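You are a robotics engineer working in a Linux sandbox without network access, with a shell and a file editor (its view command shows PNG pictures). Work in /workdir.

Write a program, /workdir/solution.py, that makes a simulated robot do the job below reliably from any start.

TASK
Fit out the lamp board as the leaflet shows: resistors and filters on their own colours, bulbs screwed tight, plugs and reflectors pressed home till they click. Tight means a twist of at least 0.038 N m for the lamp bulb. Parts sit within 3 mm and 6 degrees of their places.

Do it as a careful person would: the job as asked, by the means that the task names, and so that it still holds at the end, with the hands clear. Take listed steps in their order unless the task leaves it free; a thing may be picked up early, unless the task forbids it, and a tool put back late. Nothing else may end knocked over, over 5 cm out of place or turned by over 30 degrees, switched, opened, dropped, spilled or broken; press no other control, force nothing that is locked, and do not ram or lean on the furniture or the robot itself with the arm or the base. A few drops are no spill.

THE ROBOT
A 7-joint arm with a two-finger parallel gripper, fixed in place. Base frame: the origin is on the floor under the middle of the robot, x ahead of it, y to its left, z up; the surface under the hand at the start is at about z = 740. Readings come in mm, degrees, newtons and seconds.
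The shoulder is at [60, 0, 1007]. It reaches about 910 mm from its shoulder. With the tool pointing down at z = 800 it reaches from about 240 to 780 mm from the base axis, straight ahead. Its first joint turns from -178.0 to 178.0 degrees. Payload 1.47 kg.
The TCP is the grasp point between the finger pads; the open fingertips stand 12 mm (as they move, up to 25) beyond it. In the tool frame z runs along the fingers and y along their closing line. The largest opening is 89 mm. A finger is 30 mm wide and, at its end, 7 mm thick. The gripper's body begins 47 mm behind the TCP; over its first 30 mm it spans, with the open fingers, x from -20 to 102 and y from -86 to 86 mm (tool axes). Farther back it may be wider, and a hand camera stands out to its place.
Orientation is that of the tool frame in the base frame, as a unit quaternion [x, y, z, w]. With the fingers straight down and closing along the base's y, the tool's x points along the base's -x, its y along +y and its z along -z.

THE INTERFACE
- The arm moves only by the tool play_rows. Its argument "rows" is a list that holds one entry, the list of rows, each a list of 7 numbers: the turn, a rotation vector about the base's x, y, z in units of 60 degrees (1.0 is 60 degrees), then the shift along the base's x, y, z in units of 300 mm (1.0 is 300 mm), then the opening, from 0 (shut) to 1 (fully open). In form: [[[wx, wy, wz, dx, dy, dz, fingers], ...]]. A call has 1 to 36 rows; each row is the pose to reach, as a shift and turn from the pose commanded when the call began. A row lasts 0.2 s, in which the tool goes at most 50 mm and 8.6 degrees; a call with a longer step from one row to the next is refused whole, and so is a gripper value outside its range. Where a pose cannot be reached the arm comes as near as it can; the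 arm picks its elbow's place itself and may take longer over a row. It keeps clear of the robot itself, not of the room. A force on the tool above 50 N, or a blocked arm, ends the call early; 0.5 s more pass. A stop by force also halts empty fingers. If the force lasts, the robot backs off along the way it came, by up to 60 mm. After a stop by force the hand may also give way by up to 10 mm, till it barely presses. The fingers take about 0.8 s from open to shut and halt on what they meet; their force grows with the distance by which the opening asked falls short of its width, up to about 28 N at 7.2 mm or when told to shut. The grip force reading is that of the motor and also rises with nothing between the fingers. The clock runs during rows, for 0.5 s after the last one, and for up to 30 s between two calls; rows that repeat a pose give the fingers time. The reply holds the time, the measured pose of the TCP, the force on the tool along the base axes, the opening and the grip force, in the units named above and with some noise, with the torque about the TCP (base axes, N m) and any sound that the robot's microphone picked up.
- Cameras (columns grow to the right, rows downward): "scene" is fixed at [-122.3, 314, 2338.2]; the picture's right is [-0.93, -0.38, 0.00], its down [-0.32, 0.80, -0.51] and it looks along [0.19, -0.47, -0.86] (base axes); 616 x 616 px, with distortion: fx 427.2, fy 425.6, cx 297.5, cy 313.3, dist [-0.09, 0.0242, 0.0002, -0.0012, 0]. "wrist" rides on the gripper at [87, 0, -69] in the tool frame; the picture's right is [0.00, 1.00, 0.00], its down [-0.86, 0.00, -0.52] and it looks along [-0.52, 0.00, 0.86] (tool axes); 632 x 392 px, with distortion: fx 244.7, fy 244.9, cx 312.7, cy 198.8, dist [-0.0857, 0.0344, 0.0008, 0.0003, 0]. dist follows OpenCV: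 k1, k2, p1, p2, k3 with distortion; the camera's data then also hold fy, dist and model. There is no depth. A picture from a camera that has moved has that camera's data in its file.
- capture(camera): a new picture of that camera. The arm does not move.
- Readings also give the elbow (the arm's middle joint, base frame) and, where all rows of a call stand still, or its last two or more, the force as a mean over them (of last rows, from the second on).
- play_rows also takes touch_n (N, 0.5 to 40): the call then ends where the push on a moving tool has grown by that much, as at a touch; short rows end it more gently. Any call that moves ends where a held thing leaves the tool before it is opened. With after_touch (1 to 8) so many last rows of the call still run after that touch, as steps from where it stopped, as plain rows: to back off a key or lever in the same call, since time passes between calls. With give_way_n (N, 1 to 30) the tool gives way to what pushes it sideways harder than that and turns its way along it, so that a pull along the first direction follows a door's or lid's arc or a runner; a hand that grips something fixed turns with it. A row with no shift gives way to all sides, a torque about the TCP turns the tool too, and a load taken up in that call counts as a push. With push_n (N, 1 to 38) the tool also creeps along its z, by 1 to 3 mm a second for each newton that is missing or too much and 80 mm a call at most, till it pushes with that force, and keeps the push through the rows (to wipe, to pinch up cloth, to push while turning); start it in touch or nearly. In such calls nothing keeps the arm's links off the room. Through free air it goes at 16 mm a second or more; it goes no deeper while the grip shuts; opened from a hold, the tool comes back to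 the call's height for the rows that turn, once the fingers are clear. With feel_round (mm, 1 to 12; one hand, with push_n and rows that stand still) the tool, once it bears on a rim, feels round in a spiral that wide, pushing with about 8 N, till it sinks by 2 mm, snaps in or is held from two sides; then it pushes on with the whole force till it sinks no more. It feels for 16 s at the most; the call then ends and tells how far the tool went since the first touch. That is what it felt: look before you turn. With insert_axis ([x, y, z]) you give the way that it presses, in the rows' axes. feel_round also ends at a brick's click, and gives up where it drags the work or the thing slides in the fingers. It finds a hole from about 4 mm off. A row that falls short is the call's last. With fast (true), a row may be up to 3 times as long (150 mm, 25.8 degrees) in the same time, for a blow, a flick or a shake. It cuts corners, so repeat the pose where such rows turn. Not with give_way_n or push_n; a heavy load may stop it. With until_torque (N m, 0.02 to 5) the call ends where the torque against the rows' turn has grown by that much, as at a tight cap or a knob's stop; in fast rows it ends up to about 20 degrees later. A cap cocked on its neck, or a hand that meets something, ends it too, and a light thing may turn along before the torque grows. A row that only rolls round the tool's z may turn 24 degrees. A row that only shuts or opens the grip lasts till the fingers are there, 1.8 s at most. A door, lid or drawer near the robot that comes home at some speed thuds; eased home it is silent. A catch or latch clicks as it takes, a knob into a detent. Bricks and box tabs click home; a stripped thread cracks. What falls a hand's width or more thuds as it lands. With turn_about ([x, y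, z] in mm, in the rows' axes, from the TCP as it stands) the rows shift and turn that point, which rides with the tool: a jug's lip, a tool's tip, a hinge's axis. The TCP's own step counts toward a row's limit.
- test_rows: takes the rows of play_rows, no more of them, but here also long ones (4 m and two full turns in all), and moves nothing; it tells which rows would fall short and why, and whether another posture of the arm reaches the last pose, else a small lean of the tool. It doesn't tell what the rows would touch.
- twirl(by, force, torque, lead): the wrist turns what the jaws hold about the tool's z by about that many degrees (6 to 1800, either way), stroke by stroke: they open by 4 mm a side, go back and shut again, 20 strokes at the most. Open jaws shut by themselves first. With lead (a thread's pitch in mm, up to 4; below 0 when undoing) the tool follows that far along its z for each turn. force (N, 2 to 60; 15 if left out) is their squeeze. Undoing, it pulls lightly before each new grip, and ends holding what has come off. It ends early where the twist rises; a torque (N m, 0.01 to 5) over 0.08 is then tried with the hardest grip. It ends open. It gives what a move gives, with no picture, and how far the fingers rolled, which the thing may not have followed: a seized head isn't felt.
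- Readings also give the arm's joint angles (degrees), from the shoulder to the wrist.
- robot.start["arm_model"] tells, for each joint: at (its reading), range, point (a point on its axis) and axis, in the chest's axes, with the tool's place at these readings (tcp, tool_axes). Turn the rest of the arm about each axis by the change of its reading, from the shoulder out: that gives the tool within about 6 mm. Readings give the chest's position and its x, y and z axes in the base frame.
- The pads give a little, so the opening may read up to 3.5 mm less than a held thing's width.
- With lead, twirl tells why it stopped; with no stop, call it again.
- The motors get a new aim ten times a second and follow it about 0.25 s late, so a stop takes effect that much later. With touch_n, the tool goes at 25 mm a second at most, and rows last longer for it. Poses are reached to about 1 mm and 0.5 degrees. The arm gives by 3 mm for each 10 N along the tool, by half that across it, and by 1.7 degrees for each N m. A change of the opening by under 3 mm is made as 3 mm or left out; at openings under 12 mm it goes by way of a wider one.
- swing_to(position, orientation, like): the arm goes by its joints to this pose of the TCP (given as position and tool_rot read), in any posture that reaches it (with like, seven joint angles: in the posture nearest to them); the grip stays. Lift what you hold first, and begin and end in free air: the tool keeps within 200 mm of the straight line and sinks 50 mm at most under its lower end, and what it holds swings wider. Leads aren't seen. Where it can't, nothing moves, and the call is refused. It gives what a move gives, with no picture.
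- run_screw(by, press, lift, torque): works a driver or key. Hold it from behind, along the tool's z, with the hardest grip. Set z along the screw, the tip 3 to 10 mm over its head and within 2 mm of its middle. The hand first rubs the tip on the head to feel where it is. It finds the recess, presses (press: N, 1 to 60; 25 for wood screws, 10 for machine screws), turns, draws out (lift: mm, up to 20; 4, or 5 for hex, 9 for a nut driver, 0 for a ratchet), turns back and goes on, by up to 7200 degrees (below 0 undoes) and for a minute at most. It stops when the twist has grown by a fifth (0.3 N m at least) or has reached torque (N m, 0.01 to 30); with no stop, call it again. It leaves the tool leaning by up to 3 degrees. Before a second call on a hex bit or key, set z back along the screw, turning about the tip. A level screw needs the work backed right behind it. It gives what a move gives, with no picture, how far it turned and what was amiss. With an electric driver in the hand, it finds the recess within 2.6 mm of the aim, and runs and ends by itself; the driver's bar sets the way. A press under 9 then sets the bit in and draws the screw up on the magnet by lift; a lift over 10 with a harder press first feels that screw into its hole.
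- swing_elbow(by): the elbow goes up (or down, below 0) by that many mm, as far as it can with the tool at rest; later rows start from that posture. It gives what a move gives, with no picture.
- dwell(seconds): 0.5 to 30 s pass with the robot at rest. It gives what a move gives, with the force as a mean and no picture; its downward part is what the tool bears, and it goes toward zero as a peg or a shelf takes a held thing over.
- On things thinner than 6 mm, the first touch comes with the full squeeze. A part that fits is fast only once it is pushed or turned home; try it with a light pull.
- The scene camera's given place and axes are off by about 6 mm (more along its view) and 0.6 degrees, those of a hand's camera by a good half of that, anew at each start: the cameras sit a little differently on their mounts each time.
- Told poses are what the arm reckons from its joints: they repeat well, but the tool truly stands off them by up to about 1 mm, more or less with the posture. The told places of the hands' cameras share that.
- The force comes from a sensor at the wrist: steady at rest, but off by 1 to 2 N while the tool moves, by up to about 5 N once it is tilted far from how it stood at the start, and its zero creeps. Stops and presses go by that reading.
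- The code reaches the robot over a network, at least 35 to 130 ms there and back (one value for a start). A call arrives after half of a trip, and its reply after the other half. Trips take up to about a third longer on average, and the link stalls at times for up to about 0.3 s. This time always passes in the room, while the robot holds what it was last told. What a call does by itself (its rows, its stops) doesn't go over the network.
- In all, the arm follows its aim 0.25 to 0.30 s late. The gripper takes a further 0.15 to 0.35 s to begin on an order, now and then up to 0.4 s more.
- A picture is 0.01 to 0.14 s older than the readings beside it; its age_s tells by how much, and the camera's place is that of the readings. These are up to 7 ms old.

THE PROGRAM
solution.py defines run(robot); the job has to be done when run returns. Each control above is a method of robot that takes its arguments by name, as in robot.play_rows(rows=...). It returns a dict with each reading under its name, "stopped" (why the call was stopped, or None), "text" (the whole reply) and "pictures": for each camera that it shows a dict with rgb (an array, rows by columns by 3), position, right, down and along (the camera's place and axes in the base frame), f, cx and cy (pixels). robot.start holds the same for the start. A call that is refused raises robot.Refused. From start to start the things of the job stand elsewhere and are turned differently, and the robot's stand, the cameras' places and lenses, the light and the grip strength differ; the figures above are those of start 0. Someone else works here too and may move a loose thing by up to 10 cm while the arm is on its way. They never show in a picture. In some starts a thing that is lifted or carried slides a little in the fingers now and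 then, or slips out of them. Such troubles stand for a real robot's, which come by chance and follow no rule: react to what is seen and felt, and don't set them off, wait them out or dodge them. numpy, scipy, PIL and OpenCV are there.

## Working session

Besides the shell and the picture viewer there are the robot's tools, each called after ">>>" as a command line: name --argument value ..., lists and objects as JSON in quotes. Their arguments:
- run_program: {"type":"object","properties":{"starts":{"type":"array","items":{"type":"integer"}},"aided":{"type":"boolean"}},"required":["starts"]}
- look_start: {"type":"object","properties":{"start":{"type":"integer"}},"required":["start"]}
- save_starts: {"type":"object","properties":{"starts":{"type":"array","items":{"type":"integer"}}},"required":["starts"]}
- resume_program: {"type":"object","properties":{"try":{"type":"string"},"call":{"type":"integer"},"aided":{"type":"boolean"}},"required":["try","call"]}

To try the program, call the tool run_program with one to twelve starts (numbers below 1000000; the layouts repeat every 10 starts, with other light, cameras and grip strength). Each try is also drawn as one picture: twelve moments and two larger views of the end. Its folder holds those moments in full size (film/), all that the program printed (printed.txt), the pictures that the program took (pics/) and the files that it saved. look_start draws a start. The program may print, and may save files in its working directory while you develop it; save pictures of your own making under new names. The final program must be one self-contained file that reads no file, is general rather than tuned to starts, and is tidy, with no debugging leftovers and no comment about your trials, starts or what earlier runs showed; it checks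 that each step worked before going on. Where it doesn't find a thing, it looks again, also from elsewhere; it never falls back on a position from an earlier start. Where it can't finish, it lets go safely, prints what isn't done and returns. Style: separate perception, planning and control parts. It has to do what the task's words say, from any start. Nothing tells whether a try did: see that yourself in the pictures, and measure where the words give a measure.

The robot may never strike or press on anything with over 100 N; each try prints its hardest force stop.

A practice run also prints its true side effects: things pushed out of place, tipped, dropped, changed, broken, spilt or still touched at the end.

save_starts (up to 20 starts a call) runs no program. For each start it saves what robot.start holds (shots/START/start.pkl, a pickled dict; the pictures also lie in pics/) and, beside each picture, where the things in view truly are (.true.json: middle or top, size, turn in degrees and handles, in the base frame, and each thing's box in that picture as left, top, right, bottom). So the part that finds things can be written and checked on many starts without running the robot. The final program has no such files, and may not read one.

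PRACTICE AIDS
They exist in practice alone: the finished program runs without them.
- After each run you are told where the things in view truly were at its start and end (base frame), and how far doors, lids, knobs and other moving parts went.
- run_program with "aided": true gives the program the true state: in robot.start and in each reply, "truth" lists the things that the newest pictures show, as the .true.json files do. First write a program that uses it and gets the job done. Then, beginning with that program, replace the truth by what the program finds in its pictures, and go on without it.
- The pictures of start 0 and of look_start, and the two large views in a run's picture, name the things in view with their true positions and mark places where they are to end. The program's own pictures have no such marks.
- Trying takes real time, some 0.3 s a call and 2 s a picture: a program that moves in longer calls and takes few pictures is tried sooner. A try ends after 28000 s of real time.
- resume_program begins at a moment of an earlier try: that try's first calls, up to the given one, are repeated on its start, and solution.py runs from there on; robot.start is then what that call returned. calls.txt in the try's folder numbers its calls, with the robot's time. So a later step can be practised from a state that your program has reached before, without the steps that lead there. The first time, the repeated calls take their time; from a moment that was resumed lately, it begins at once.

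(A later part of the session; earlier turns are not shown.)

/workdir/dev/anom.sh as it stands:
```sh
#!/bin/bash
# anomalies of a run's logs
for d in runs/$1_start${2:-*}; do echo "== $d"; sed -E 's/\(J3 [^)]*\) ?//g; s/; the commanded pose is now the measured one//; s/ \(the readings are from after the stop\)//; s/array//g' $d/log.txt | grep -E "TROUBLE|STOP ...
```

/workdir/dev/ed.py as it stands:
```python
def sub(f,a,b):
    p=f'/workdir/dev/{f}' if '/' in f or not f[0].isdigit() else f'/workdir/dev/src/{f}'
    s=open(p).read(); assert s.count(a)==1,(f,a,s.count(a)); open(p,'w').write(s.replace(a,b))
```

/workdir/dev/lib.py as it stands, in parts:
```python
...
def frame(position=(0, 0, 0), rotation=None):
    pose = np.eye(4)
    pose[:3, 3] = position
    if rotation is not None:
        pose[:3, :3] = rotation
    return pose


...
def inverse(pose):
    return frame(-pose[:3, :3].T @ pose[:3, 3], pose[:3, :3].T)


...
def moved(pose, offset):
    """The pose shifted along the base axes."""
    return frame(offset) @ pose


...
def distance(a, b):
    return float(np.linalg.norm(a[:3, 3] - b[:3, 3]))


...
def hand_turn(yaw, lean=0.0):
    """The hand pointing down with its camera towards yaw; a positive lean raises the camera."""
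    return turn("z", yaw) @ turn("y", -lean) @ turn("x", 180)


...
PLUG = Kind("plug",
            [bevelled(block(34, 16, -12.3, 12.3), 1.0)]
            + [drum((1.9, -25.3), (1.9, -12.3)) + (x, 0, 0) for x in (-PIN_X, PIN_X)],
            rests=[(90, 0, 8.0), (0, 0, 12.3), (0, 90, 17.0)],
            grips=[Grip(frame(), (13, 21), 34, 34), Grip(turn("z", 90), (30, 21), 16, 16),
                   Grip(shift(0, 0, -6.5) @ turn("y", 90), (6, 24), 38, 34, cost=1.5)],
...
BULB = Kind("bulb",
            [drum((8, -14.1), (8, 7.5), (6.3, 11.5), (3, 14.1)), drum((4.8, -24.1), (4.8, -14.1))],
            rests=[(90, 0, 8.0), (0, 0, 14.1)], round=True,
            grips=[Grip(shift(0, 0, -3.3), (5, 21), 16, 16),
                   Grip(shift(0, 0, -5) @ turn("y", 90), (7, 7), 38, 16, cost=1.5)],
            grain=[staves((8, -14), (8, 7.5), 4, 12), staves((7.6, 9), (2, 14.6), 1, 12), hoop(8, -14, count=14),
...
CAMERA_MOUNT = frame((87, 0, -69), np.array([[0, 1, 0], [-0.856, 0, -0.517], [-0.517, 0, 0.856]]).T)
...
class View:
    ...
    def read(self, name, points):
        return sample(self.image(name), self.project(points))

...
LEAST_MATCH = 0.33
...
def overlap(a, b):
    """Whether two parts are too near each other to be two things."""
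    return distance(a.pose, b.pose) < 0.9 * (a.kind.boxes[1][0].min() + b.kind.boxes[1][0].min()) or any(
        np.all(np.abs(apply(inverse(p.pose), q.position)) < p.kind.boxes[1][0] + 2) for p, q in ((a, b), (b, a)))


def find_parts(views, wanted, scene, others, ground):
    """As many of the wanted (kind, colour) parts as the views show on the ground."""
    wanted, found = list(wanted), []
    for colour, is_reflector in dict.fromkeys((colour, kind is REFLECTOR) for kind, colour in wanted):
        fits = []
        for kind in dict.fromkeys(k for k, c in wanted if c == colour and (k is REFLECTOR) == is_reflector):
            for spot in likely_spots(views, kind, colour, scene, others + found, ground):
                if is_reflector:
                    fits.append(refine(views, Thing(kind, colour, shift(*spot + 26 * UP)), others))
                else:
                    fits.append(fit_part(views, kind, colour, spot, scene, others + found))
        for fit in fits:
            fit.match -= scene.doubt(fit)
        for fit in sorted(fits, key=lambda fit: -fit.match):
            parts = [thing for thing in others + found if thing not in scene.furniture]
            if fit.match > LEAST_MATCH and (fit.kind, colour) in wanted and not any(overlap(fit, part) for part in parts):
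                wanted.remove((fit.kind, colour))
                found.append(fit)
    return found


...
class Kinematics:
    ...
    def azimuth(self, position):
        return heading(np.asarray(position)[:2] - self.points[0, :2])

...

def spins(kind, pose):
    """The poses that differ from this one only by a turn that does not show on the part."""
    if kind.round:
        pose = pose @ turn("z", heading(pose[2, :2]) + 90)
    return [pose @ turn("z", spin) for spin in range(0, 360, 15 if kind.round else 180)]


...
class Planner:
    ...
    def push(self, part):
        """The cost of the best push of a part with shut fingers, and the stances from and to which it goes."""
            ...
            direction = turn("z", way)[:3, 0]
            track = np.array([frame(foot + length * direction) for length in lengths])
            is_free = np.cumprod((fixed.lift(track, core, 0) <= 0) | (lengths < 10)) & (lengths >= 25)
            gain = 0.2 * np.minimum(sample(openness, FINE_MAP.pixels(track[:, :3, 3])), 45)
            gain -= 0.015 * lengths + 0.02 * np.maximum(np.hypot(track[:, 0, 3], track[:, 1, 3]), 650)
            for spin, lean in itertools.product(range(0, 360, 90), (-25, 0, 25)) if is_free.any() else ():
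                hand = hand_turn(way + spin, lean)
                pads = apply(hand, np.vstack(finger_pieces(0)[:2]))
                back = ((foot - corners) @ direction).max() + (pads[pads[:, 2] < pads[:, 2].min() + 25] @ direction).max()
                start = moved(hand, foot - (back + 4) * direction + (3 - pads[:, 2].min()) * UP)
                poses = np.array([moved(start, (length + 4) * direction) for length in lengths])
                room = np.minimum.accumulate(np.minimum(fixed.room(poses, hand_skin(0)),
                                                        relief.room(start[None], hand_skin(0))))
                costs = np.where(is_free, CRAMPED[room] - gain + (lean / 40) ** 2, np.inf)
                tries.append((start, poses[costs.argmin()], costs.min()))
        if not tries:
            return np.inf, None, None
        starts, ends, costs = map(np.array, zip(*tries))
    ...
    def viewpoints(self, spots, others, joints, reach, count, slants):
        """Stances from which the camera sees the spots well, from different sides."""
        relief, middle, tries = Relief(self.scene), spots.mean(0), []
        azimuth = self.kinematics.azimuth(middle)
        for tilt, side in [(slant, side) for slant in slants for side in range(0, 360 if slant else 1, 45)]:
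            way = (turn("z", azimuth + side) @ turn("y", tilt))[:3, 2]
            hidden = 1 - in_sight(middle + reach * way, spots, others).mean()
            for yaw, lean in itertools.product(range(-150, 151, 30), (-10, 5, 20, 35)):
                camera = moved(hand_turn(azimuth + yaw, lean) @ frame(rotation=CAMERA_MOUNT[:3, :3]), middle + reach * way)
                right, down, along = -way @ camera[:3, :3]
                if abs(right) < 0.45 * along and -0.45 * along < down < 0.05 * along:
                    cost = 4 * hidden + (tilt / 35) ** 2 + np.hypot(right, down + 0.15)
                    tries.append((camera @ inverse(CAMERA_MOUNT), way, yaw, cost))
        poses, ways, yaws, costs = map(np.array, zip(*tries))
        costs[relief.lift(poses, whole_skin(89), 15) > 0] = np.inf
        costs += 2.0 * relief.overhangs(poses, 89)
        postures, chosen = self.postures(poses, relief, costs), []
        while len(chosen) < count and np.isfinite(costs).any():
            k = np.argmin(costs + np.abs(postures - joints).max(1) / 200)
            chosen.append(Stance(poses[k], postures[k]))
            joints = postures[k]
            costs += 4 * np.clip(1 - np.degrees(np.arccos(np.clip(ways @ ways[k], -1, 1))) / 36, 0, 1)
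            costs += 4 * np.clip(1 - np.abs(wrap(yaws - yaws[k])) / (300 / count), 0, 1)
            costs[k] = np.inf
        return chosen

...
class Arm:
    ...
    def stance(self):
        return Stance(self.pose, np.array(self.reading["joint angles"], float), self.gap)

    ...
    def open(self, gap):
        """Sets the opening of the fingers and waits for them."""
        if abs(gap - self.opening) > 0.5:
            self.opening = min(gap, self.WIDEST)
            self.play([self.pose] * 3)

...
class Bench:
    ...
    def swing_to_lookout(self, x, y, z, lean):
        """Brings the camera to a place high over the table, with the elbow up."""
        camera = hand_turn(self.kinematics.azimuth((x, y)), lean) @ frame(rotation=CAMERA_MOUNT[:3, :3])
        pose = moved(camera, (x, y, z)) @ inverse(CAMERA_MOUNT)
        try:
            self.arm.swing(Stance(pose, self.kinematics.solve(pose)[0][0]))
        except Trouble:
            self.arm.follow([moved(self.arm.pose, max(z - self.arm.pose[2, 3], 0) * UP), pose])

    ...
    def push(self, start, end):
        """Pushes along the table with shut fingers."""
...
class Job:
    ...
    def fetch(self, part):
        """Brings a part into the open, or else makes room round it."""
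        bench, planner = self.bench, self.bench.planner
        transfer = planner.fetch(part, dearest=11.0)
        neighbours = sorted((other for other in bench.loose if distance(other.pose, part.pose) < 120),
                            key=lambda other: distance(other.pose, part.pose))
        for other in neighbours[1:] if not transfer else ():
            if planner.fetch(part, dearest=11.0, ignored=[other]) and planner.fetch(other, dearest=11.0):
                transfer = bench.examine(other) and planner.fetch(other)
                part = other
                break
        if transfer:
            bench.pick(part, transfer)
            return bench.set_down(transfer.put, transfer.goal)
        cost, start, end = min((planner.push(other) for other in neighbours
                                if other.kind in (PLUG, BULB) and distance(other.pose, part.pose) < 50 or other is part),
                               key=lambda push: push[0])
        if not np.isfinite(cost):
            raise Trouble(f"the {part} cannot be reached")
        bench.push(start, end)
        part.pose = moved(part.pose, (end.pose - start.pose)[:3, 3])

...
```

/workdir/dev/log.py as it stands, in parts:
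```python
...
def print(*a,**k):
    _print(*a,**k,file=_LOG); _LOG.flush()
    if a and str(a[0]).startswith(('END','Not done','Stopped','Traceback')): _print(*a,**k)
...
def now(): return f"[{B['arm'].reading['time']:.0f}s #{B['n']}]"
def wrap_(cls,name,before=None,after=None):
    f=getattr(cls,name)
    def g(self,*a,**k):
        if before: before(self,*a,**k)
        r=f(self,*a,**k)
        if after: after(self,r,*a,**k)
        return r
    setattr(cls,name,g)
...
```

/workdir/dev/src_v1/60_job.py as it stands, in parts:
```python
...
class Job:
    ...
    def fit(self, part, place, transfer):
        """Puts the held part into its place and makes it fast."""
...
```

```bash
cd /workdir/dev; cat > /tmp/e.py <<'E'
from ed import sub
sub('src/26_parts.py','''            if fit.match > LEAST_MATCH and (fit.kind, colour) in wanted and not any(overlap(fit, part) for part in parts):
''','''            is_new = not any(overlap(fit, part) for part in parts)
            if fit.match > LEAST_MATCH and (fit.kind, colour) in wanted and is_new:
''')
sub('src/34_plan.py','''                back = ((foot - corners) @ direction).max() + (pads[pads[:, 2] < pads[:, 2].min() + 25] @ direction).max()
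''','''                tips = pads[pads[:, 2] < pads[:, 2].min() + 25]
                back = ((foot - corners) @ direction).max() + (tips @ direction).max()
''')
sub('src/34_plan.py','''                camera = moved(hand_turn(azimuth + yaw, lean) @ frame(rotation=CAMERA_MOUNT[:3, :3]), middle + reach * way)
''','''                camera = camera_pose(middle + reach * way, azimuth + yaw, lean)
''')
sub('src/34_plan.py','''def spins(kind, pose):''','''def camera_pose(position, yaw, lean):
    """The pose of the camera at a position, on a hand that is turned this way."""
    return frame(position, (hand_turn(yaw, lean) @ CAMERA_MOUNT)[:3, :3])


def spins(kind, pose):''')
sub('src/50_bench.py','''        camera = hand_turn(self.kinematics.azimuth((x, y)), lean) @ frame(rotation=CAMERA_MOUNT[:3, :3])
        pose = moved(camera, (x, y, z)) @ inverse(CAMERA_MOUNT)
''','''        pose = camera_pose((x, y, z), self.kinematics.azimuth((x, y)), lean) @ inverse(CAMERA_MOUNT)
''')
sub('src/60_job.py','''        cost, start, end = min((planner.push(other) for other in neighbours
                                if other.kind in (PLUG, BULB) and distance(other.pose, part.pose) < 50 or other is part),
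                               key=lambda push: push[0])
''','''        small = [other for other in neighbours
                 if other is not part and other.kind in (PLUG, BULB) and distance(other.pose, part.pose) < 50]
        cost, start, end = min(map(planner.push, [part] + small), key=lambda push: push[0])
''')
E
PYTHONPATH=. python /tmp/e.py; python build.py; awk 'length>120{print FILENAME": "FNR": "length}' src/*.py
cat > lint.py <<'E'
import ast,builtins,collections
src=open('/workdir/dev/lib.py').read(); t=ast.parse(src)
used=collections.Counter()
for n in ast.walk(t):
    if isinstance(n,ast.Name) and isinstance(n.ctx,ast.Load): used[n.id]+=1
    if isinstance(n,ast.Attribute) and isinstance(n.ctx,ast.Load): used[n.attr]+=1
defs=set()
for n in ast.walk(t):
    if isinstance(n,(ast.FunctionDef,ast.ClassDef)):
        defs.add(n.name)
        if not used[n.name] and not n.name.startswith('__') and n.name!='run': print('unused',n.name)
    if isinstance(n,ast.Name) and isinstance(n.ctx,ast.Store):
        defs.add(n.id)
        if not used[n.id] and n.id!='_': print('unused var',n.id,n.lineno)
    if isinstance(n,ast.arg): defs.add(n.arg)
    if isinstance(n,ast.alias):
        nm=n.asname or n.name; defs.add(nm)
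        if not used[nm]: print('unused import',nm)
    if isinstance(n,ast.ExceptHandler) and n.name: defs.add(n.name)
for n in ast.walk(t):
    if isinstance(n,ast.Name) and isinstance(n.ctx,ast.Load) and n.id not in defs and not hasattr(builtins,n.id): print('undefined',n.id,n.lineno)
    if isinstance(n,ast.FunctionDef):
        loads={m.id for m in ast.walk(n) if isinstance(m,ast.Name) and isinstance(m.ctx,ast.Load)}
        for m in ast.walk(n):
            if isinstance(m,ast.Name) and isinstance(m.ctx,ast.Store) and m.id not in loads and m.id!='_': print('unused local',n.name,m.id)
        for a in n.args.args:
            if a.arg not in loads and a.arg!='self': print('unused arg',n.name,a.arg)
E
python lint.py; rm -rf src_v3; cp -r src src_v3
# logger: note posture resets
cat >> log.py <<'E'
wrap_(Bench,'retire',before=lambda b:b.arm.is_contorted and print('  RESET',now(),b.arm.stance.joints))
E
sed -i 's/TROUBLE|STOP/RESET|TROUBLE|STOP/' anom.sh
export OMP_NUM_THREADS=1; python g7.py 7; python build.py log.py
```

```text
7 white reflector t92 c9.2 w52 L20>-10 p4/6 to[ 385. -180.  765.] z[-0.3 -0.9 -0. ] | c1.5 w44 L40>-52 p6/6 to[ 385. -180.  768.] z[0. 0. 1.]
```

>>> run_program --starts '[29,27,28,22,24,21]' --aided false

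```text
start 29: the program ran to its end; ended at 2625 s after 1207 calls; force stops 0; side effects: none; picture: runs/020_start29/film.png
truly, at the start (base frame, mm): lamp board middle [599.0, 2.0, 762.0], turned 95.0 degrees; red filter middle [620.0, 191.0, 769.0], turned -90.0 degrees; green filter middle [620.0, 335.0, 769.0], turned -90.0 degrees; blue filter middle [620.0, 263.0, 769.0], turned -90.0 degrees; link plug middle [539.0, -143.0, 754.0], turned 94.0 degrees; red resistor plug middle [740.0, -282.0, 748.0], turned 172.0 degrees; lamp bulb middle [477.0, 255.0, 748.0], turned 103.0 degrees; reflector tube middle [705.0, 335.0, 785.0], turned -90.0 degrees; link plug middle [555.0, -247.0, 768.0], turned -90.0 degrees; green resistor plug middle [619.0, -380.0, 748.0], turned 33.0 degrees; lamp bulb middle [532.0, 392.0, 748.0], turned -141.0 degrees; reflector tube middle [705.0, 263.0, 785.0], turned -90.0 degrees; link plug middle [482.0, -284.0, 748.0], turned 24.0 degrees; blue resistor plug middle [715.0, -175.0, 748.0], turned -6.0 degrees; reflector tube middle [705.0, 191.0, 785.0], turned -90.0 degrees; bulb rack middle [625.0, 263.0, 749.0], turned -90.0 degrees
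truly, at the end (base frame, mm): lamp board middle [598.0, 1.0, 762.0], turned 95.0 degrees; red filter middle [550.0, -79.0, 828.0], turned 4.0 degrees; green filter middle [542.0, -4.0, 828.0], turned -72.0 degrees; blue filter middle [620.0, 263.0, 769.0], turned -90.0 degrees; link plug middle [657.0, 82.0, 777.0], turned 95.0 degrees; red resistor plug middle [623.0, -72.0, 777.0], turned -85.0 degrees; reflector tube middle [705.0, 335.0, 785.0], turned -90.0 degrees; link plug middle [664.0, 7.0, 777.0], turned -85.0 degrees; green resistor plug middle [616.0, 3.0, 777.0], turned 95.0 degrees; reflector tube middle [543.0, -4.0, 798.0], turned -9.0 degrees; link plug middle [671.0, -68.0, 777.0], turned -85.0 degrees; blue resistor plug middle [609.0, 78.0, 777.0], turned 95.0 degrees; lamp bulb middle [767.0, 345.0, 748.0], turned 7.0 degrees; reflector tube middle [549.0, -79.0, 798.0], turned 21.0 degrees; lamp board leaflet middle [896.0, 100.0, 873.0], turned -92.0 degrees; bulb rack middle [625.0, 263.0, 749.0], turned -90.0 degrees
Not done: bulb of the blue lamp
Not done: reflector of the blue lamp
Not done: blue filter
END [2625s #1207] cpu 145

start 27: the program ran to its end; ended at 2427 s after 1091 calls; force stops 2, the hardest at 50 N; side effects: none; picture: runs/020_start27/film.png
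truly, at the start (base frame, mm): lamp board middle [639.0, -93.0, 762.0], turned -177.0 degrees; red filter middle [620.0, 91.0, 769.0], turned -90.0 degrees; green filter middle [620.0, 235.0, 769.0], turned -90.0 degrees; blue filter middle [620.0, 163.0, 769.0], turned -90.0 degrees; link plug middle [500.0, -458.0, 748.0], turned -116.0 degrees; red resistor plug middle [729.0, -352.0, 748.0], turned -66.0 degrees; lamp bulb middle [632.0, 283.0, 748.0], turned -174.0 degrees; reflector tube middle [705.0, 235.0, 785.0], turned -90.0 degrees; link plug middle [555.0, -347.0, 768.0], turned -90.0 degrees; green resistor plug middle [712.0, -400.0, 748.0], turned -95.0 degrees; lamp bulb middle [554.0, 288.0, 748.0], turned 1.0 degrees; reflector tube middle [705.0, 163.0, 785.0], turned -90.0 degrees; link plug middle [485.0, -386.0, 748.0], turned -96.0 degrees; blue resistor plug middle [722.0, -238.0, 748.0], turned -129.0 degrees; lamp bulb middle [787.0, 197.0, 748.0], turned 143.0 degrees; reflector tube middle [705.0, 91.0, 785.0], turned -90.0 degrees
truly, at the end (base frame, mm): lamp board middle [640.0, -94.0, 762.0], turned -177.0 degrees; red filter middle [718.0, -146.0, 828.0], turned -132.0 degrees; green filter middle [644.0, -150.0, 828.0], turned 121.0 degrees; blue filter middle [568.0, -155.0, 828.0], turned -178.0 degrees; link plug middle [711.0, -24.0, 777.0], turned -177.0 degrees; red resistor plug middle [714.0, -72.0, 777.0], turned -177.0 degrees; reflector tube middle [569.0, -155.0, 798.0], turned 2.0 degrees; link plug middle [636.0, -28.0, 777.0], turned 3.0 degrees; green resistor plug middle [639.0, -76.0, 777.0], turned 3.0 degrees; reflector tube middle [643.0, -150.0, 798.0], turned 3.0 degrees; link plug middle [561.0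, -33.0, 777.0], turned 3.0 degrees; blue resistor plug middle [564.0, -81.0, 777.0], turned -177.0 degrees; reflector tube middle [718.0, -146.0, 798.0], turned -72.0 degrees; lamp board leaflet middle [914.0, -101.0, 873.0], turned -89.0 degrees; plug rack middle [600.0, -347.0, 751.0], turned -90.0 degrees; bulb rack middle [625.0, 163.0, 749.0], turned -90.0 degrees
END [2427s #1091] cpu 75

start 28: the program ran to its end; ended at 3592 s after 1580 calls; force stops 0; side effects: none; picture: runs/020_start28/film.png
truly, at the start (base frame, mm): lamp board middle [609.0, -52.0, 762.0], turned -90.0 degrees; red filter middle [620.0, 141.0, 769.0], turned -90.0 degrees; green filter middle [620.0, 285.0, 769.0], turned -90.0 degrees; blue filter middle [620.0, 213.0, 769.0], turned -90.0 degrees; link plug middle [717.0, -197.0, 757.0], turned 94.0 degrees; red resistor plug middle [721.0, -345.0, 748.0], turned -169.0 degrees; lamp bulb middle [471.0, 221.0, 748.0], turned -84.0 degrees; reflector tube middle [705.0, 285.0, 785.0], turned -90.0 degrees; link plug middle [478.0, -216.0, 748.0], turned 124.0 degrees; green resistor plug middle [740.0, -263.0, 748.0], turned 29.0 degrees; lamp bulb middle [590.0, 382.0, 748.0], turned 19.0 degrees; reflector tube middle [705.0, 213.0, 785.0], turned -90.0 degrees; link plug middle [485.0, -310.0, 748.0], turned 93.0 degrees; blue resistor plug middle [645.0, -237.0, 768.0], turned -90.0 degrees; lamp bulb middle [528.0, 85.0, 748.0], turned 135.0 degrees; reflector tube middle [705.0, 141.0, 785.0], turned -90.0 degrees
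truly, at the end (base frame, mm): lamp board middle [610.0, -54.0, 762.0], turned -90.0 degrees; red filter middle [666.0, 21.0, 828.0], turned -92.0 degrees; green filter middle [621.0, 286.0, 769.0], turned -91.0 degrees; blue filter middle [665.0, -129.0, 828.0], turned -47.0 degrees; link plug middle [544.0, 22.0, 777.0], turned -90.0 degrees; red resistor plug middle [592.0, 22.0, 777.0], turned 90.0 degrees; lamp bulb middle [666.0, -54.0, 793.0], turned -66.0 degrees; reflector tube middle [666.0, -54.0, 800.0], turned 121.0 degrees; link plug middle [543.0, -128.0, 777.0], turned -90.0 degrees; green resistor plug middle [591.0, -53.0, 777.0], turned -90.0 degrees; reflector tube middle [665.0, -129.0, 798.0], turned -16.0 degrees; link plug middle [543.0, -53.0, 778.0], turned -90.0 degrees; blue resistor plug middle [591.0, -128.0, 777.0], turned -90.0 degrees; reflector tube middle [666.0, 21.0, 798.0], turned -122.0 degrees; lamp board leaflet middle [871.0, 81.0, 873.0], turned -92.0 degrees; bulb rack middle [625.0, 215.0, 749.0], turned -91.0 degrees
Not done: reflector of the green lamp
Not done: green filter
END [3592s #1580] cpu 326

start 22: the program ran to its end; ended at 5907 s after 2554 calls; force stops 0; side effects: none; picture: runs/020_start22/film.png
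truly, at the start (base frame, mm): lamp board middle [575.0, 44.0, 762.0], turned -85.0 degrees; red filter middle [620.0, 241.0, 769.0], turned -90.0 degrees; green filter middle [620.0, 385.0, 769.0], turned -90.0 degrees; blue filter middle [620.0, 313.0, 769.0], turned -90.0 degrees; link plug middle [529.0, -310.0, 748.0], turned -170.0 degrees; red resistor plug middle [645.0, -197.0, 768.0], turned -90.0 degrees; lamp bulb middle [492.0, 438.0, 748.0], turned -172.0 degrees; reflector tube middle [705.0, 385.0, 785.0], turned -90.0 degrees; link plug middle [555.0, -197.0, 768.0], turned -90.0 degrees; green resistor plug middle [722.0, -185.0, 748.0], turned -10.0 degrees; lamp bulb middle [548.0, 460.0, 748.0], turned 73.0 degrees; reflector tube middle [705.0, 313.0, 785.0], turned -90.0 degrees; link plug middle [555.0, -257.0, 768.0], turned -90.0 degrees; blue resistor plug middle [585.0, -309.0, 748.0], turned 75.0 degrees; lamp bulb middle [788.0, 348.0, 748.0], turned 139.0 degrees; reflector tube middle [705.0, 241.0, 785.0], turned -90.0 degrees
truly, at the end (base frame, mm): lamp board middle [575.0, 45.0, 762.0], turned -84.0 degrees; red filter middle [623.0, 125.0, 828.0], turned -115.0 degrees; green filter middle [620.0, 385.0, 769.0], turned -90.0 degrees; blue filter middle [639.0, -24.0, 828.0], turned 165.0 degrees; link plug middle [517.0, -37.0, 777.0], turned 96.0 degrees; red resistor plug middle [550.0, 117.0, 777.0], turned -84.0 degrees; reflector tube middle [705.0, 385.0, 785.0], turned -90.0 degrees; link plug middle [510.0, 38.0, 777.0], turned -84.0 degrees; green resistor plug middle [557.0, 43.0, 777.0], turned -84.0 degrees; reflector tube middle [639.0, -24.0, 798.0], turned -4.0 degrees; link plug middle [502.0, 113.0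, 777.0], turned -84.0 degrees; blue resistor plug middle [565.0, -32.0, 777.0], turned -84.0 degrees; lamp bulb middle [873.0, 324.0, 748.0], turned -114.0 degrees; reflector tube middle [624.0, 125.0, 798.0], turned -54.0 degrees; lamp board leaflet middle [881.0, 65.0, 873.0], turned -91.0 degrees; plug rack middle [600.0, -197.0, 751.0], turned -90.0 degrees
Not done: bulb of the green lamp
Not done: reflector of the green lamp
Not done: green filter
END [5907s #2554] cpu 707

start 24: the program ran to its end; ended at 2382 s after 1099 calls; force stops 1, the hardest at 50 N; side effects: none; picture: runs/020_start24/film.png
truly, at the start (base frame, mm): lamp board middle [655.0, 1.0, 762.0], turned 178.0 degrees; red filter middle [620.0, 191.0, 769.0], turned -90.0 degrees; green filter middle [620.0, 335.0, 769.0], turned -90.0 degrees; blue filter middle [620.0, 263.0, 769.0], turned -90.0 degrees; link plug middle [578.0, -358.0, 748.0], turned 9.0 degrees; red resistor plug middle [734.0, -286.0, 748.0], turned -107.0 degrees; lamp bulb middle [564.0, 411.0, 748.0], turned -18.0 degrees; reflector tube middle [705.0, 335.0, 785.0], turned -90.0 degrees; link plug middle [555.0, -247.0, 768.0], turned -90.0 degrees; green resistor plug middle [723.0, -204.0, 748.0], turned -10.0 degrees; lamp bulb middle [491.0, 286.0, 748.0], turned 68.0 degrees; reflector tube middle [705.0, 263.0, 785.0], turned -90.0 degrees; link plug middle [679.0, -357.0, 748.0], turned 166.0 degrees; blue resistor plug middle [667.0, -138.0, 748.0], turned 178.0 degrees; lamp bulb middle [540.0, 191.0, 768.0], turned -90.0 degrees; reflector tube middle [705.0, 191.0, 785.0], turned -90.0 degrees
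truly, at the end (base frame, mm): lamp board middle [655.0, 0.0, 762.0], turned 178.0 degrees; red filter middle [729.0, -59.0, 828.0], turned -152.0 degrees; green filter middle [654.0, -56.0, 828.0], turned -108.0 degrees; blue filter middle [579.0, -55.0, 828.0], turned -63.0 degrees; link plug middle [657.0, 66.0, 777.0], turned 178.0 degrees; red resistor plug middle [731.0, 16.0, 777.0], turned 178.0 degrees; reflector tube middle [579.0, -54.0, 798.0], turned 11.0 degrees; link plug middle [582.0, 68.0, 777.0], turned -2.0 degrees; green resistor plug middle [656.0, 18.0, 777.0], turned -2.0 degrees; reflector tube middle [654.0, -56.0, 798.0], turned 14.0 degrees; link plug middle [732.0, 64.0, 777.0], turned 178.0 degrees; blue resistor plug middle [581.0, 20.0, 777.0], turned -2.0 degrees; reflector tube middle [729.0, -58.0, 798.0], turned 14.0 degrees; lamp board leaflet middle [915.0, 64.0, 873.0], turned -89.0 degrees; plug rack middle [600.0, -248.0, 751.0], turned -90.0 degrees; bulb rack middle [625.0, 263.0, 749.0], turned -90.0 degrees
END [2382s #1099] cpu 69

start 21: the program ran to its end; ended at 2667 s after 1245 calls; force stops 1, the hardest at 50 N; side effects: none; picture: runs/020_start21/film.png
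truly, at the start (base frame, mm): lamp board middle [589.0, -57.0, 762.0], turned -89.0 degrees; red filter middle [620.0, 141.0, 769.0], turned -90.0 degrees; green filter middle [620.0, 285.0, 769.0], turned -90.0 degrees; blue filter middle [620.0, 213.0, 769.0], turned -90.0 degrees; link plug middle [482.0, -285.0, 748.0], turned -99.0 degrees; red resistor plug middle [713.0, -329.0, 748.0], turned -118.0 degrees; lamp bulb middle [496.0, 366.0, 748.0], turned 149.0 degrees; reflector tube middle [705.0, 285.0, 785.0], turned -90.0 degrees; link plug middle [480.0, -222.0, 748.0], turned 120.0 degrees; green resistor plug middle [730.0, -379.0, 748.0], turned 176.0 degrees; lamp bulb middle [623.0, 380.0, 748.0], turned 109.0 degrees; reflector tube middle [705.0, 213.0, 785.0], turned -90.0 degrees; link plug middle [619.0, -410.0, 748.0], turned -103.0 degrees; blue resistor plug middle [523.0, -406.0, 748.0], turned 173.0 degrees; lamp bulb middle [587.0, 94.0, 748.0], turned -2.0 degrees; reflector tube middle [705.0, 141.0, 785.0], turned -90.0 degrees
truly, at the end (base frame, mm): lamp board middle [590.0, -58.0, 762.0], turned -89.0 degrees; red filter middle [645.0, 17.0, 828.0], turned 150.0 degrees; green filter middle [646.0, -57.0, 828.0], turned -78.0 degrees; blue filter middle [646.0, -132.0, 828.0], turned -169.0 degrees; link plug middle [524.0, -134.0, 777.0], turned -89.0 degrees; red resistor plug middle [570.0, 17.0, 777.0], turned 91.0 degrees; reflector tube middle [646.0, -57.0, 798.0], turned 104.0 degrees; link plug middle [522.0, 16.0, 777.0], turned 91.0 degrees; green resistor plug middle [572.0, -58.0, 777.0], turned -89.0 degrees; reflector tube middle [647.0, -132.0, 798.0], turned -3.0 degrees; link plug middle [523.0, -59.0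, 777.0], turned 91.0 degrees; blue resistor plug middle [573.0, -133.0, 777.0], turned -89.0 degrees; reflector tube middle [644.0, 18.0, 798.0], turned -134.0 degrees; lamp board leaflet middle [872.0, 58.0, 873.0], turned -86.0 degrees; plug rack middle [599.0, -297.0, 751.0], turned -90.0 degrees; bulb rack middle [625.0, 213.0, 749.0], turned -90.0 degrees
END [2667s #1245] cpu 73
```

```bash
cd /workdir; for s in 27 24 21 29; do bash dev/anom.sh 020 $s 150; done;  sed -E 's/\(J3 [^)]*\) ?//g; s/array//g' runs/020_start29/log.txt | head -30 | cut -c1-200
```

```text
== runs/020_start27
stock [62s #28] table 740.2 15 [-0.7 -1.6  2.6]
  board [ 1.2 -6.1] ex [88s #33] white bulb [549. 287. 748.] t90 m0.90   
  board [-1.3  6. ] ex [141s #57] white bulb [395. 183. 748.] t90 m0.82   
  pick c2.0 w34 L0>0 p6/6 to[ 385. -180.  750.]   MOVED blue plug   TROUBLE [1414s #581] the blue plug has moved
ex [1457s #601] blue plug [ 727. -234.  748.] t90 m0.70  GONE 
  top5.7    STOP play_rows stopped in row 4: the force on the tool passed its limit at 50 N [1921s #831] [639.8, -76.0, 820.7] [17.7, 34.5, -29.7, 99.
  top5.9    STOP play_rows stopped in row 3: the force on the tool passed its limit at 50 N [2176s #966] [635.3, -28.6, 820.5] [-6.3, 29.6, 3.9, 102.0
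INSPECT [2424s #1089] [] []
END [2427s #1091] cpu 75
== runs/020_start24
stock [61s #28] table 740.0 15 [ 2.8 -3.1 -3.6]
  board [ 0.4 -3.3] ex [537s #173] white bulb [559. 412. 748.] t90 m0.78   
  board [-0.2  2.8]   twirl 720.0 False  twirl 352.0 True  top0.2   DONE bulb of the green lamp [765s #261]
  top5.7    STOP play_rows stopped in row 4: the force on the tool passed its limit at 50 N [1521s #661] [580.1, 18.8, 820.4] [-24.5, 23.2, 28.1, 115.
INSPECT [2379s #1097] [] []
END [2382s #1099] cpu 69
== runs/020_start21
stock [61s #28] table 739.9 14 [-0.3 -1.   2.6]
SEARCH [113s #51] 15 [('white bulb', ([625., 374., 748.])), ('black plug', ([ 484., -278.,  748.]))]
  held  0.7 1.3 1.0 1.2 1.1 1.0 1.1 1.2 1.2 0.9 0.9 1.2 1.2 0.9 1.2 1.0 1.1 1.0 1.1 1.1 
  TROUBLE [2173s #1007] the black plug did not go into its place
  top5.9    STOP play_rows stopped in row 3: the force on the tool passed its limit at 50 N [2477s #1154] [523.4, -134.1, 820.4] [4.1, 15.1, -20.6, 12
INSPECT [2664s #1243] [] []
END [2667s #1245] cpu 73
== runs/020_start29
stock [61s #28] table 739.7 14 [-0.4 -1.5 -3.5]
SEARCH [179s #67] 15 [('white bulb', ([760., 345., 748.])), ('black plug', ([ 538., -138.,  759.]))]
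  board [ 0.2 -1.1]   twirl 720.0 False  twirl 329.0 True  top-0.2   DONE bulb of the green lamp [411s #144]
  TROUBLE [668s #234] the white bulb cannot be reached
  TROUBLE [705s #249] the white bulb cannot be reached
  board [0.7 1.3] ex [731s #260] white bulb [763. 343. 748.] t90 m0.59   
  TROUBLE [742s #264] the white bulb cannot be reached
  TROUBLE [781s #280] the white bulb cannot be reached
  board [-0.2 -1.2] ex [806s #290] white bulb [763. 343. 748.] t90 m0.57   
  TROUBLE [816s #294] the white bulb cannot be reached
  board [0.1 1.2] ex [843s #304] white bulb [763. 343. 748.] t90 m0.60   
  TROUBLE [854s #308] the white bulb cannot be reached
  TROUBLE [892s #323] the white bulb cannot be reached
  TROUBLE [932s #340] the white bulb cannot be reached
  TROUBLE [966s #353] the white bulb cannot be reached
  board [-0.2  1.2] ex [991s #363] white bulb [764. 343. 748.] t90 m0.57   
  TROUBLE [1002s #367] the white bulb cannot be reached
SEARCH [1072s #401] 15 [('white bulb', ([763., 343., 748.])), ('black plug', ([ 538., -138.,  759.]))]
SEARCH [1177s #458] 15 [('white bulb', ([763., 343., 748.])), ('black plug', ([ 538., -138.,  759.]))]
  board [-0.4  1. ]   top-0.2   DONE green filter [1573s #658]
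  board [ 0.3 -1.3]   top6.0   snap@18N   DONE blue resistor [1724s #743]
INSPECT [2450s #1113] ['bulb of the blue lamp', 'reflector of the blue lamp', 'blue filter'] []
SEARCH [2488s #1136] 15 [('blue filter', ([620., 262., 772.])), ('white bulb', ([763., 343., 748.]))]
SEARCH [2595s #1195] 15 [('blue filter', ([620., 262., 772.])), ('white bulb', ([763., 343., 748.]))]
INSPECT [2622s #1205] ['bulb of the blue lamp', 'reflector of the blue lamp', 'blue filter'] []
Not done: bulb of the blue lamp
Not done: reflector of the blue lamp
Not done: blue filter
END [2625s #1207] cpu 145
stock [61s #28] table 739.7 14 [-0.4 -1.5 -3.5]
SEARCH [179s #67] 15 [('white bulb', ([760., 345., 748.])), ('black plug', ([ 538., -138.,  759.]))]
ex [194s #72] white bulb [477. 249. 748.] t90 m0.77   
  pick c1.5 w16 L0>0 p4/6 to[385. 180. 750.] gap 15.7
ex [238s #92] white bulb [380. 177. 748.] t90 m0.82   
  pick c4.1 w16 L40>-50 p6/6 to[543.  -3. 802.] gap 15.1
  held  0.2 -3.4 p-4.3 
  board [ 0.2 -1.1]   twirl 720.0 False  twirl 329.0 True  top-0.2   DONE bulb of the green lamp [411s #144]
ex [436s #155] white bulb [535. 395. 748.] t90 m0.70   
  pick c3.4 w16 L-5>-5 p3/6 to[385. 180. 750.] gap 15.7
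ex [478s #175] white bulb [392. 182. 748.] t90 m0.84   
  pick c4.0 w16 L40>-50 p6/6 to[550. -79. 802.] gap 15.1
  held  1.3 -3.4 p-3.4 
  twirl 720.0 False  twirl 345.0 True  top-0.6   DONE bulb of the red lamp [644s #224]
ex [668s #234] white bulb [763. 343. 748.] t90 m0.55   
  TROUBLE [668s #234] the white bulb cannot be reached
ex [694s #245] white bulb [764. 343. 748.] t90 m0.60   
ex [705s #249] white bulb [762. 343. 748.] t90 m0.58   
  TROUBLE [705s #249] the white bulb cannot be reached
  board [0.7 1.3] ex [731s #260] white bulb [763. 343. 748.] t90 m0.59   
ex [742s #264] white bulb [763. 342. 748.] t90 m0.50   
  TROUBLE [742s #264] the white bulb cannot be reached
ex [770s #275] white bulb [762. 343. 748.] t90 m0.55   
ex [781s #280] white bulb [763. 343. 748.] t90 m0.55   
  TROUBLE [781s #280] the white bulb cannot be reached
  board [-0.2 -1.2] ex [806s #290] white bulb [763. 343. 748.] t90 m0.57   
ex [816s #294] white bulb [762. 344. 748.] t90 m0.55   
  TROUBLE [816s #294] the white bulb cannot be reached
  board [0.1 1.2] ex [843s #304] white bulb [763. 343. 748.] t90 m0.60   
ex [854s #308] white bulb [762. 343. 748.] t90 m0.50   
```

```bash
cd /workdir; sed -E 's/\(J3 [^)]*\) ?//g; s/array//g; s/; the commanded pose is now the measured one//' runs/020_start28/log.txt | grep -v '^$' | awk '/\[2[0-9][0-9][0-9]s/{exit} 1' | cut -c1-150 | head -90
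```

```text
stock [58s #28] table 740.2 15 [ 0.7 -3.2 -2.5]
ex [84s #33] white bulb [471. 225. 748.] t90 m0.78   
  pick c4.1 w16 L50>-40 p6/6 to[666. -53. 802.] gap 15.5
  held  -0.7 -5.6 p-5.7 
  twirl 720.0 False  twirl 331.0 True  top0.1   DONE bulb of the green lamp [250s #83]
ex [274s #94] white bulb [532.  89. 748.] t90 m0.70   
  pick c8.7 w34s L0>0 p2/6 to[385. 180. 750.] gap 15.1
ex [314s #112] white bulb [381. 177. 748.] t90 m0.80   
  pick c4.1 w16 L40>-50 p6/6 to[666.  21. 802.] gap 15.1
  held  -0.3 -2.9 p-5.2 
  twirl 720.0 False  twirl 344.0 True  top0.1   DONE bulb of the red lamp [492s #163]
ex [518s #174] white bulb [585. 380. 748.] t90 m0.84   
  pick c4.4 w16 L55>-35 p6/6 to[ 666. -129.  802.] gap 15.5
  held  0.5 -2.7 p-4.1 
  twirl 720.0 False  twirl 350.0 True  top0.2   DONE bulb of the blue lamp [698s #229]
ex [722s #240] white reflector [705. 141. 785.] t0 m0.84   
  pick c0.1 w44 L0>-0 p6/6 to[666.  20. 800.] gap 43.2
  held  -2.9 p-9.9 
  top1.6   snap@12N   DONE reflector of the red lamp [800s #283]
ex [813s #289] white reflector [706. 213. 785.] t0 m0.80   
  pick c0.1 w44 L0>-0 p6/6 to[ 666. -129.  800.] gap 43.9
  held  -10.4 p-10.4 
  top1.8   snap@7N   DONE reflector of the blue lamp [888s #326]
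ex [902s #331] white reflector [707. 284. 785.] t0 m0.75   
  pick c0.2 w44 L-10>-10 p6/6 to[666. -55. 800.] gap 43.6
  held  -2.4 p-10.3 
  top1.7    STOP play_rows stopped in row 1: the held thing left the tool [991s #377] [664.0, -56.8, 850.2] [-7.4, 32.7, 2.7, 91.7, -2.5, 55.1, 27.2]
  TROUBLE [992s #377] the white reflector did not click home
SEARCH [1198s #461] 14 [('black plug', ([ 483., -223.,  748.])), ('black plug', ([ 487., -318.,  748.]))]
ex [1198s #461] white reflector [670. -73. 839.] t37 m0.75  GONE 14
SEARCH [1336s #515] 15 [('black plug', ([ 487., -318.,  748.])), ('white reflector', ([667., -54., 798.]))]
SEARCH [1458s #564] 15 [('black plug', ([ 487., -318.,  748.])), ('white reflector', ([667., -54., 798.]))]
ex [1458s #564] white reflector [667. -54. 798.] t0 m0.75  GONE 
SEARCH [1581s #613] 15 [('black plug', ([ 487., -318.,  748.])), ('white reflector', ([667., -54., 798.]))]
ex [1581s #613] white reflector [667. -54. 798.] t0 m0.72  GONE 
SEARCH [1733s #672] 14 [('black plug', ([ 483., -223.,  748.])), ('black plug', ([ 487., -318.,  748.]))]
ex [1733s #672] white reflector [667. -54. 798.] t0 m0.74  GONE 14
SEARCH [1955s #765] 14 [('black plug', ([ 483., -223.,  748.])), ('black plug', ([ 487., -318.,  748.]))]
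ex [1968s #770] red filter [620. 141. 773.] t0 m0.92   14
  pick c1.7 w44 L0>-0 p6/6 to[667.  20. 831.] gap 43.6
  held  -1.6 p-6.7 
```

```bash
cd /workdir; sed -E 's/\(J3 [^)]*\) ?//g; s/array//g; s/; the commanded pose is now the measured one//' runs/020_start22/log.txt | grep -v '^$' | cut -c1-150 | head -64; sed -n '362,385p' runs/020_start28/calls.txt | tr '\n' ';'
```

```text
stock [56s #28] table 740.3 15 [-0.7 -1.2  4.5]
ex [80s #33] white bulb [497. 440. 748.] t90 m0.81   
  pick c2.4 w38 L-5>-5 p6/6 to[385. 180. 750.] gap 38.2
ex [124s #52] white bulb [377. 179. 748.] t90 m0.85   
  pick c4.1 w16 L40>-50 p6/6 to[638. -24. 802.] gap 15.6
  held  1.6 -2.2 p-2.2 
  twirl 720.0 False  twirl 346.0 True  top-0.1   DONE bulb of the blue lamp [287s #101]
ex [312s #112] white bulb [546. 457. 748.] t90 m0.81   
  pick c4.9 w16 L50>-40 p4/6 to[624. 126. 802.] gap 15.6
  held  -0.7 -5.7 p-5.7 
  twirl 720.0 False  twirl 356.0 True  top0.1   DONE bulb of the red lamp [497s #167]
ex [519s #177] white bulb [791. 346. 748.] t90 m0.78   
  pick c9.1 w32s L25>25 p4/6 to[385. 180. 750.]   TROUBLE [533s #184] the fingers shut beside the white bulb
SEARCH [704s #248] 15 [('black plug', ([ 535., -307.,  748.])), ('white bulb', ([804., 188., 748.]))]
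ex [704s #248] white bulb [791. 346. 748.] t90 m0.78  GONE 
ex [716s #252] white bulb [804. 188. 748.] t90 m0.37  GONE 
ex [728s #257] white bulb [656. 160. 780.] t90 m0.51   
  pick c5.9 w16 L40>-50 p2/6 to[631.  52. 802.]   TROUBLE [744s #266] the fingers shut beside the white bulb
SEARCH [893s #325] 15 [('black plug', ([ 535., -307.,  748.])), ('white bulb', ([744., 420., 767.]))]
ex [893s #325] white bulb [656. 160. 780.] t90 m0.51  GONE 
SEARCH [1014s #369] 15 [('black plug', ([ 535., -307.,  748.])), ('white bulb', ([675., -50., 780.]))]
ex [1014s #369] white bulb [755. 423. 767.] t90 m0.46  GONE 
ex [1047s #382] white bulb [676. -43. 780.] t90 m0.38   
  pick c2.5 w38 L-5>-5 p6/6 to[385. -60. 750.]   MOVED white bulb   TROUBLE [1060s #388] the white bulb has moved
ex [1103s #408] white bulb [676. -42. 780.] t90 m0.42   
ex [1134s #421] white bulb [676. -41. 780.] t90 m0.42   
  pick c2.5 w38 L-5>-5 p6/6 to[385. -60. 750.]   TROUBLE [1156s #430] the fingers shut beside the white bulb
ex [1198s #451] white bulb [676. -41. 780.] t90 m0.42  GONE 
SEARCH [1309s #491] 15 [('black plug', ([ 535., -307.,  748.])), ('white bulb', ([640., 164., 780.]))]
ex [1309s #491] white bulb [673. -16. 780.] t90 m0.39  GONE 
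ex [1337s #504] white bulb [640. 164. 780.] t90 m0.45  GONE 
ex [1352s #509] white bulb [658. 135. 780.] t90 m0.46  GONE 
SEARCH [1513s #575] 14 [('black plug', ([ 555., -196.,  775.])), ('black plug', ([ 535., -307.,  748.]))]
ex [1513s #575] white bulb [614. 161. 780.] t90 m0.40  GONE 14
SEARCH [1670s #632] 14 [('black plug', ([ 554., -196.,  775.])), ('black plug', ([ 535., -307.,  748.]))]
SEARCH [1829s #702] 15 [('black plug', ([ 535., -307.,  748.])), ('white bulb', ([667.,  44., 780.]))]
ex [1858s #715] white bulb [666.  52. 780.] t90 m0.47   
  pick c1.9 w16 L0>0 p4/6 to[385. 180. 750.]   TROUBLE [1872s #721] the fingers shut beside the white bulb
ex [1898s #733] white bulb [666.  52. 780.] t90 m0.47  GONE 
ex [1911s #738] white bulb [657. 145. 780.] t90 m0.43  GONE 
ex [1940s #751] white bulb [660. 115. 780.] t90 m0.39   
  pick c2.5 w38 L-5>-5 p6/6 to[385.  60. 750.]   MOVED white bulb   TROUBLE [1953s #757] the white bulb has moved
SEARCH [2148s #833] 14 [('black plug', ([ 554., -196.,  775.])), ('black plug', ([ 535., -307.,  748.]))]
ex [2148s #833] white bulb [660. 115. 780.] t90 m0.39  GONE 14
ex [2162s #837] white reflector [705. 242. 785.] t0 m0.83   14
  pick c0.1 w44 L0>0 p6/6 to[623. 126. 800.] gap 43.7
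  held  -2.4 p-10.2 
  top1.6   snap@22N   DONE reflector of the red lamp [2241s #882]
ex [2253s #888] white reflector [705. 314. 785.] t0 m0.82   14
  pick c0.2 w44 L-10>-10 p6/6 to[638. -23. 800.] gap 44.1
  held  -9.9 p-9.9 
  top1.5   snap@16N   DONE reflector of the blue lamp [2322s #924]
ex [2335s #930] red filter [620. 242. 773.] t0 m0.91   14
  pick c1.8 w44 L10>10 p6/6 to[623. 126. 831.] gap 43.7
  held  -4.5 p-6.6 
  top0.1   DONE red filter [2415s #975]
ex [2428s #981] blue filter [620. 314. 773.] t0 m0.89   14
  pick c1.9 w44 L10>10 p6/6 to[638. -23. 831.] gap 43.7
  held  3.4 4.9 4.8 4.9 2.6 p-2.0 
  top0.1   DONE blue filter [2535s #1049]
ex [2549s #1055] red plug [ 645. -196.  775.] t0 m0.87   
  pick c1.7 w16 L0>-0 p6/6 to[550. 119. 790.] gap 16.0
  held  0.3 -1.9 p-7.4 
  top5.8   snap@19N   DONE red resistor [2636s #1106]
362 968.6 s play_rows;363 969.6 s play_rows;364 969.7 s capture;365 971.8 s play_rows;366 976.1 s play_rows;367 977.1 s play_rows;368 978.1 s play_rows;369 979.1 s play_rows;370 982.2 s play_rows;371 983.4 s play_rows;372 984.8 s play_rows;373 986.2 s play_rows;374 987.6 s play_rows;375 989.0 s play_rows;376 991.3 s play_rows;377 992.4 s play_rows;378 994.3 s play_rows;379 996.3 s play_rows;380 999.3 s play_rows;381 999.4 s capture;382 1006.1 s play_rows;383 1007.1 s play_rows;384 1007.2 s capture;385 1010.4 s play_rows;
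```

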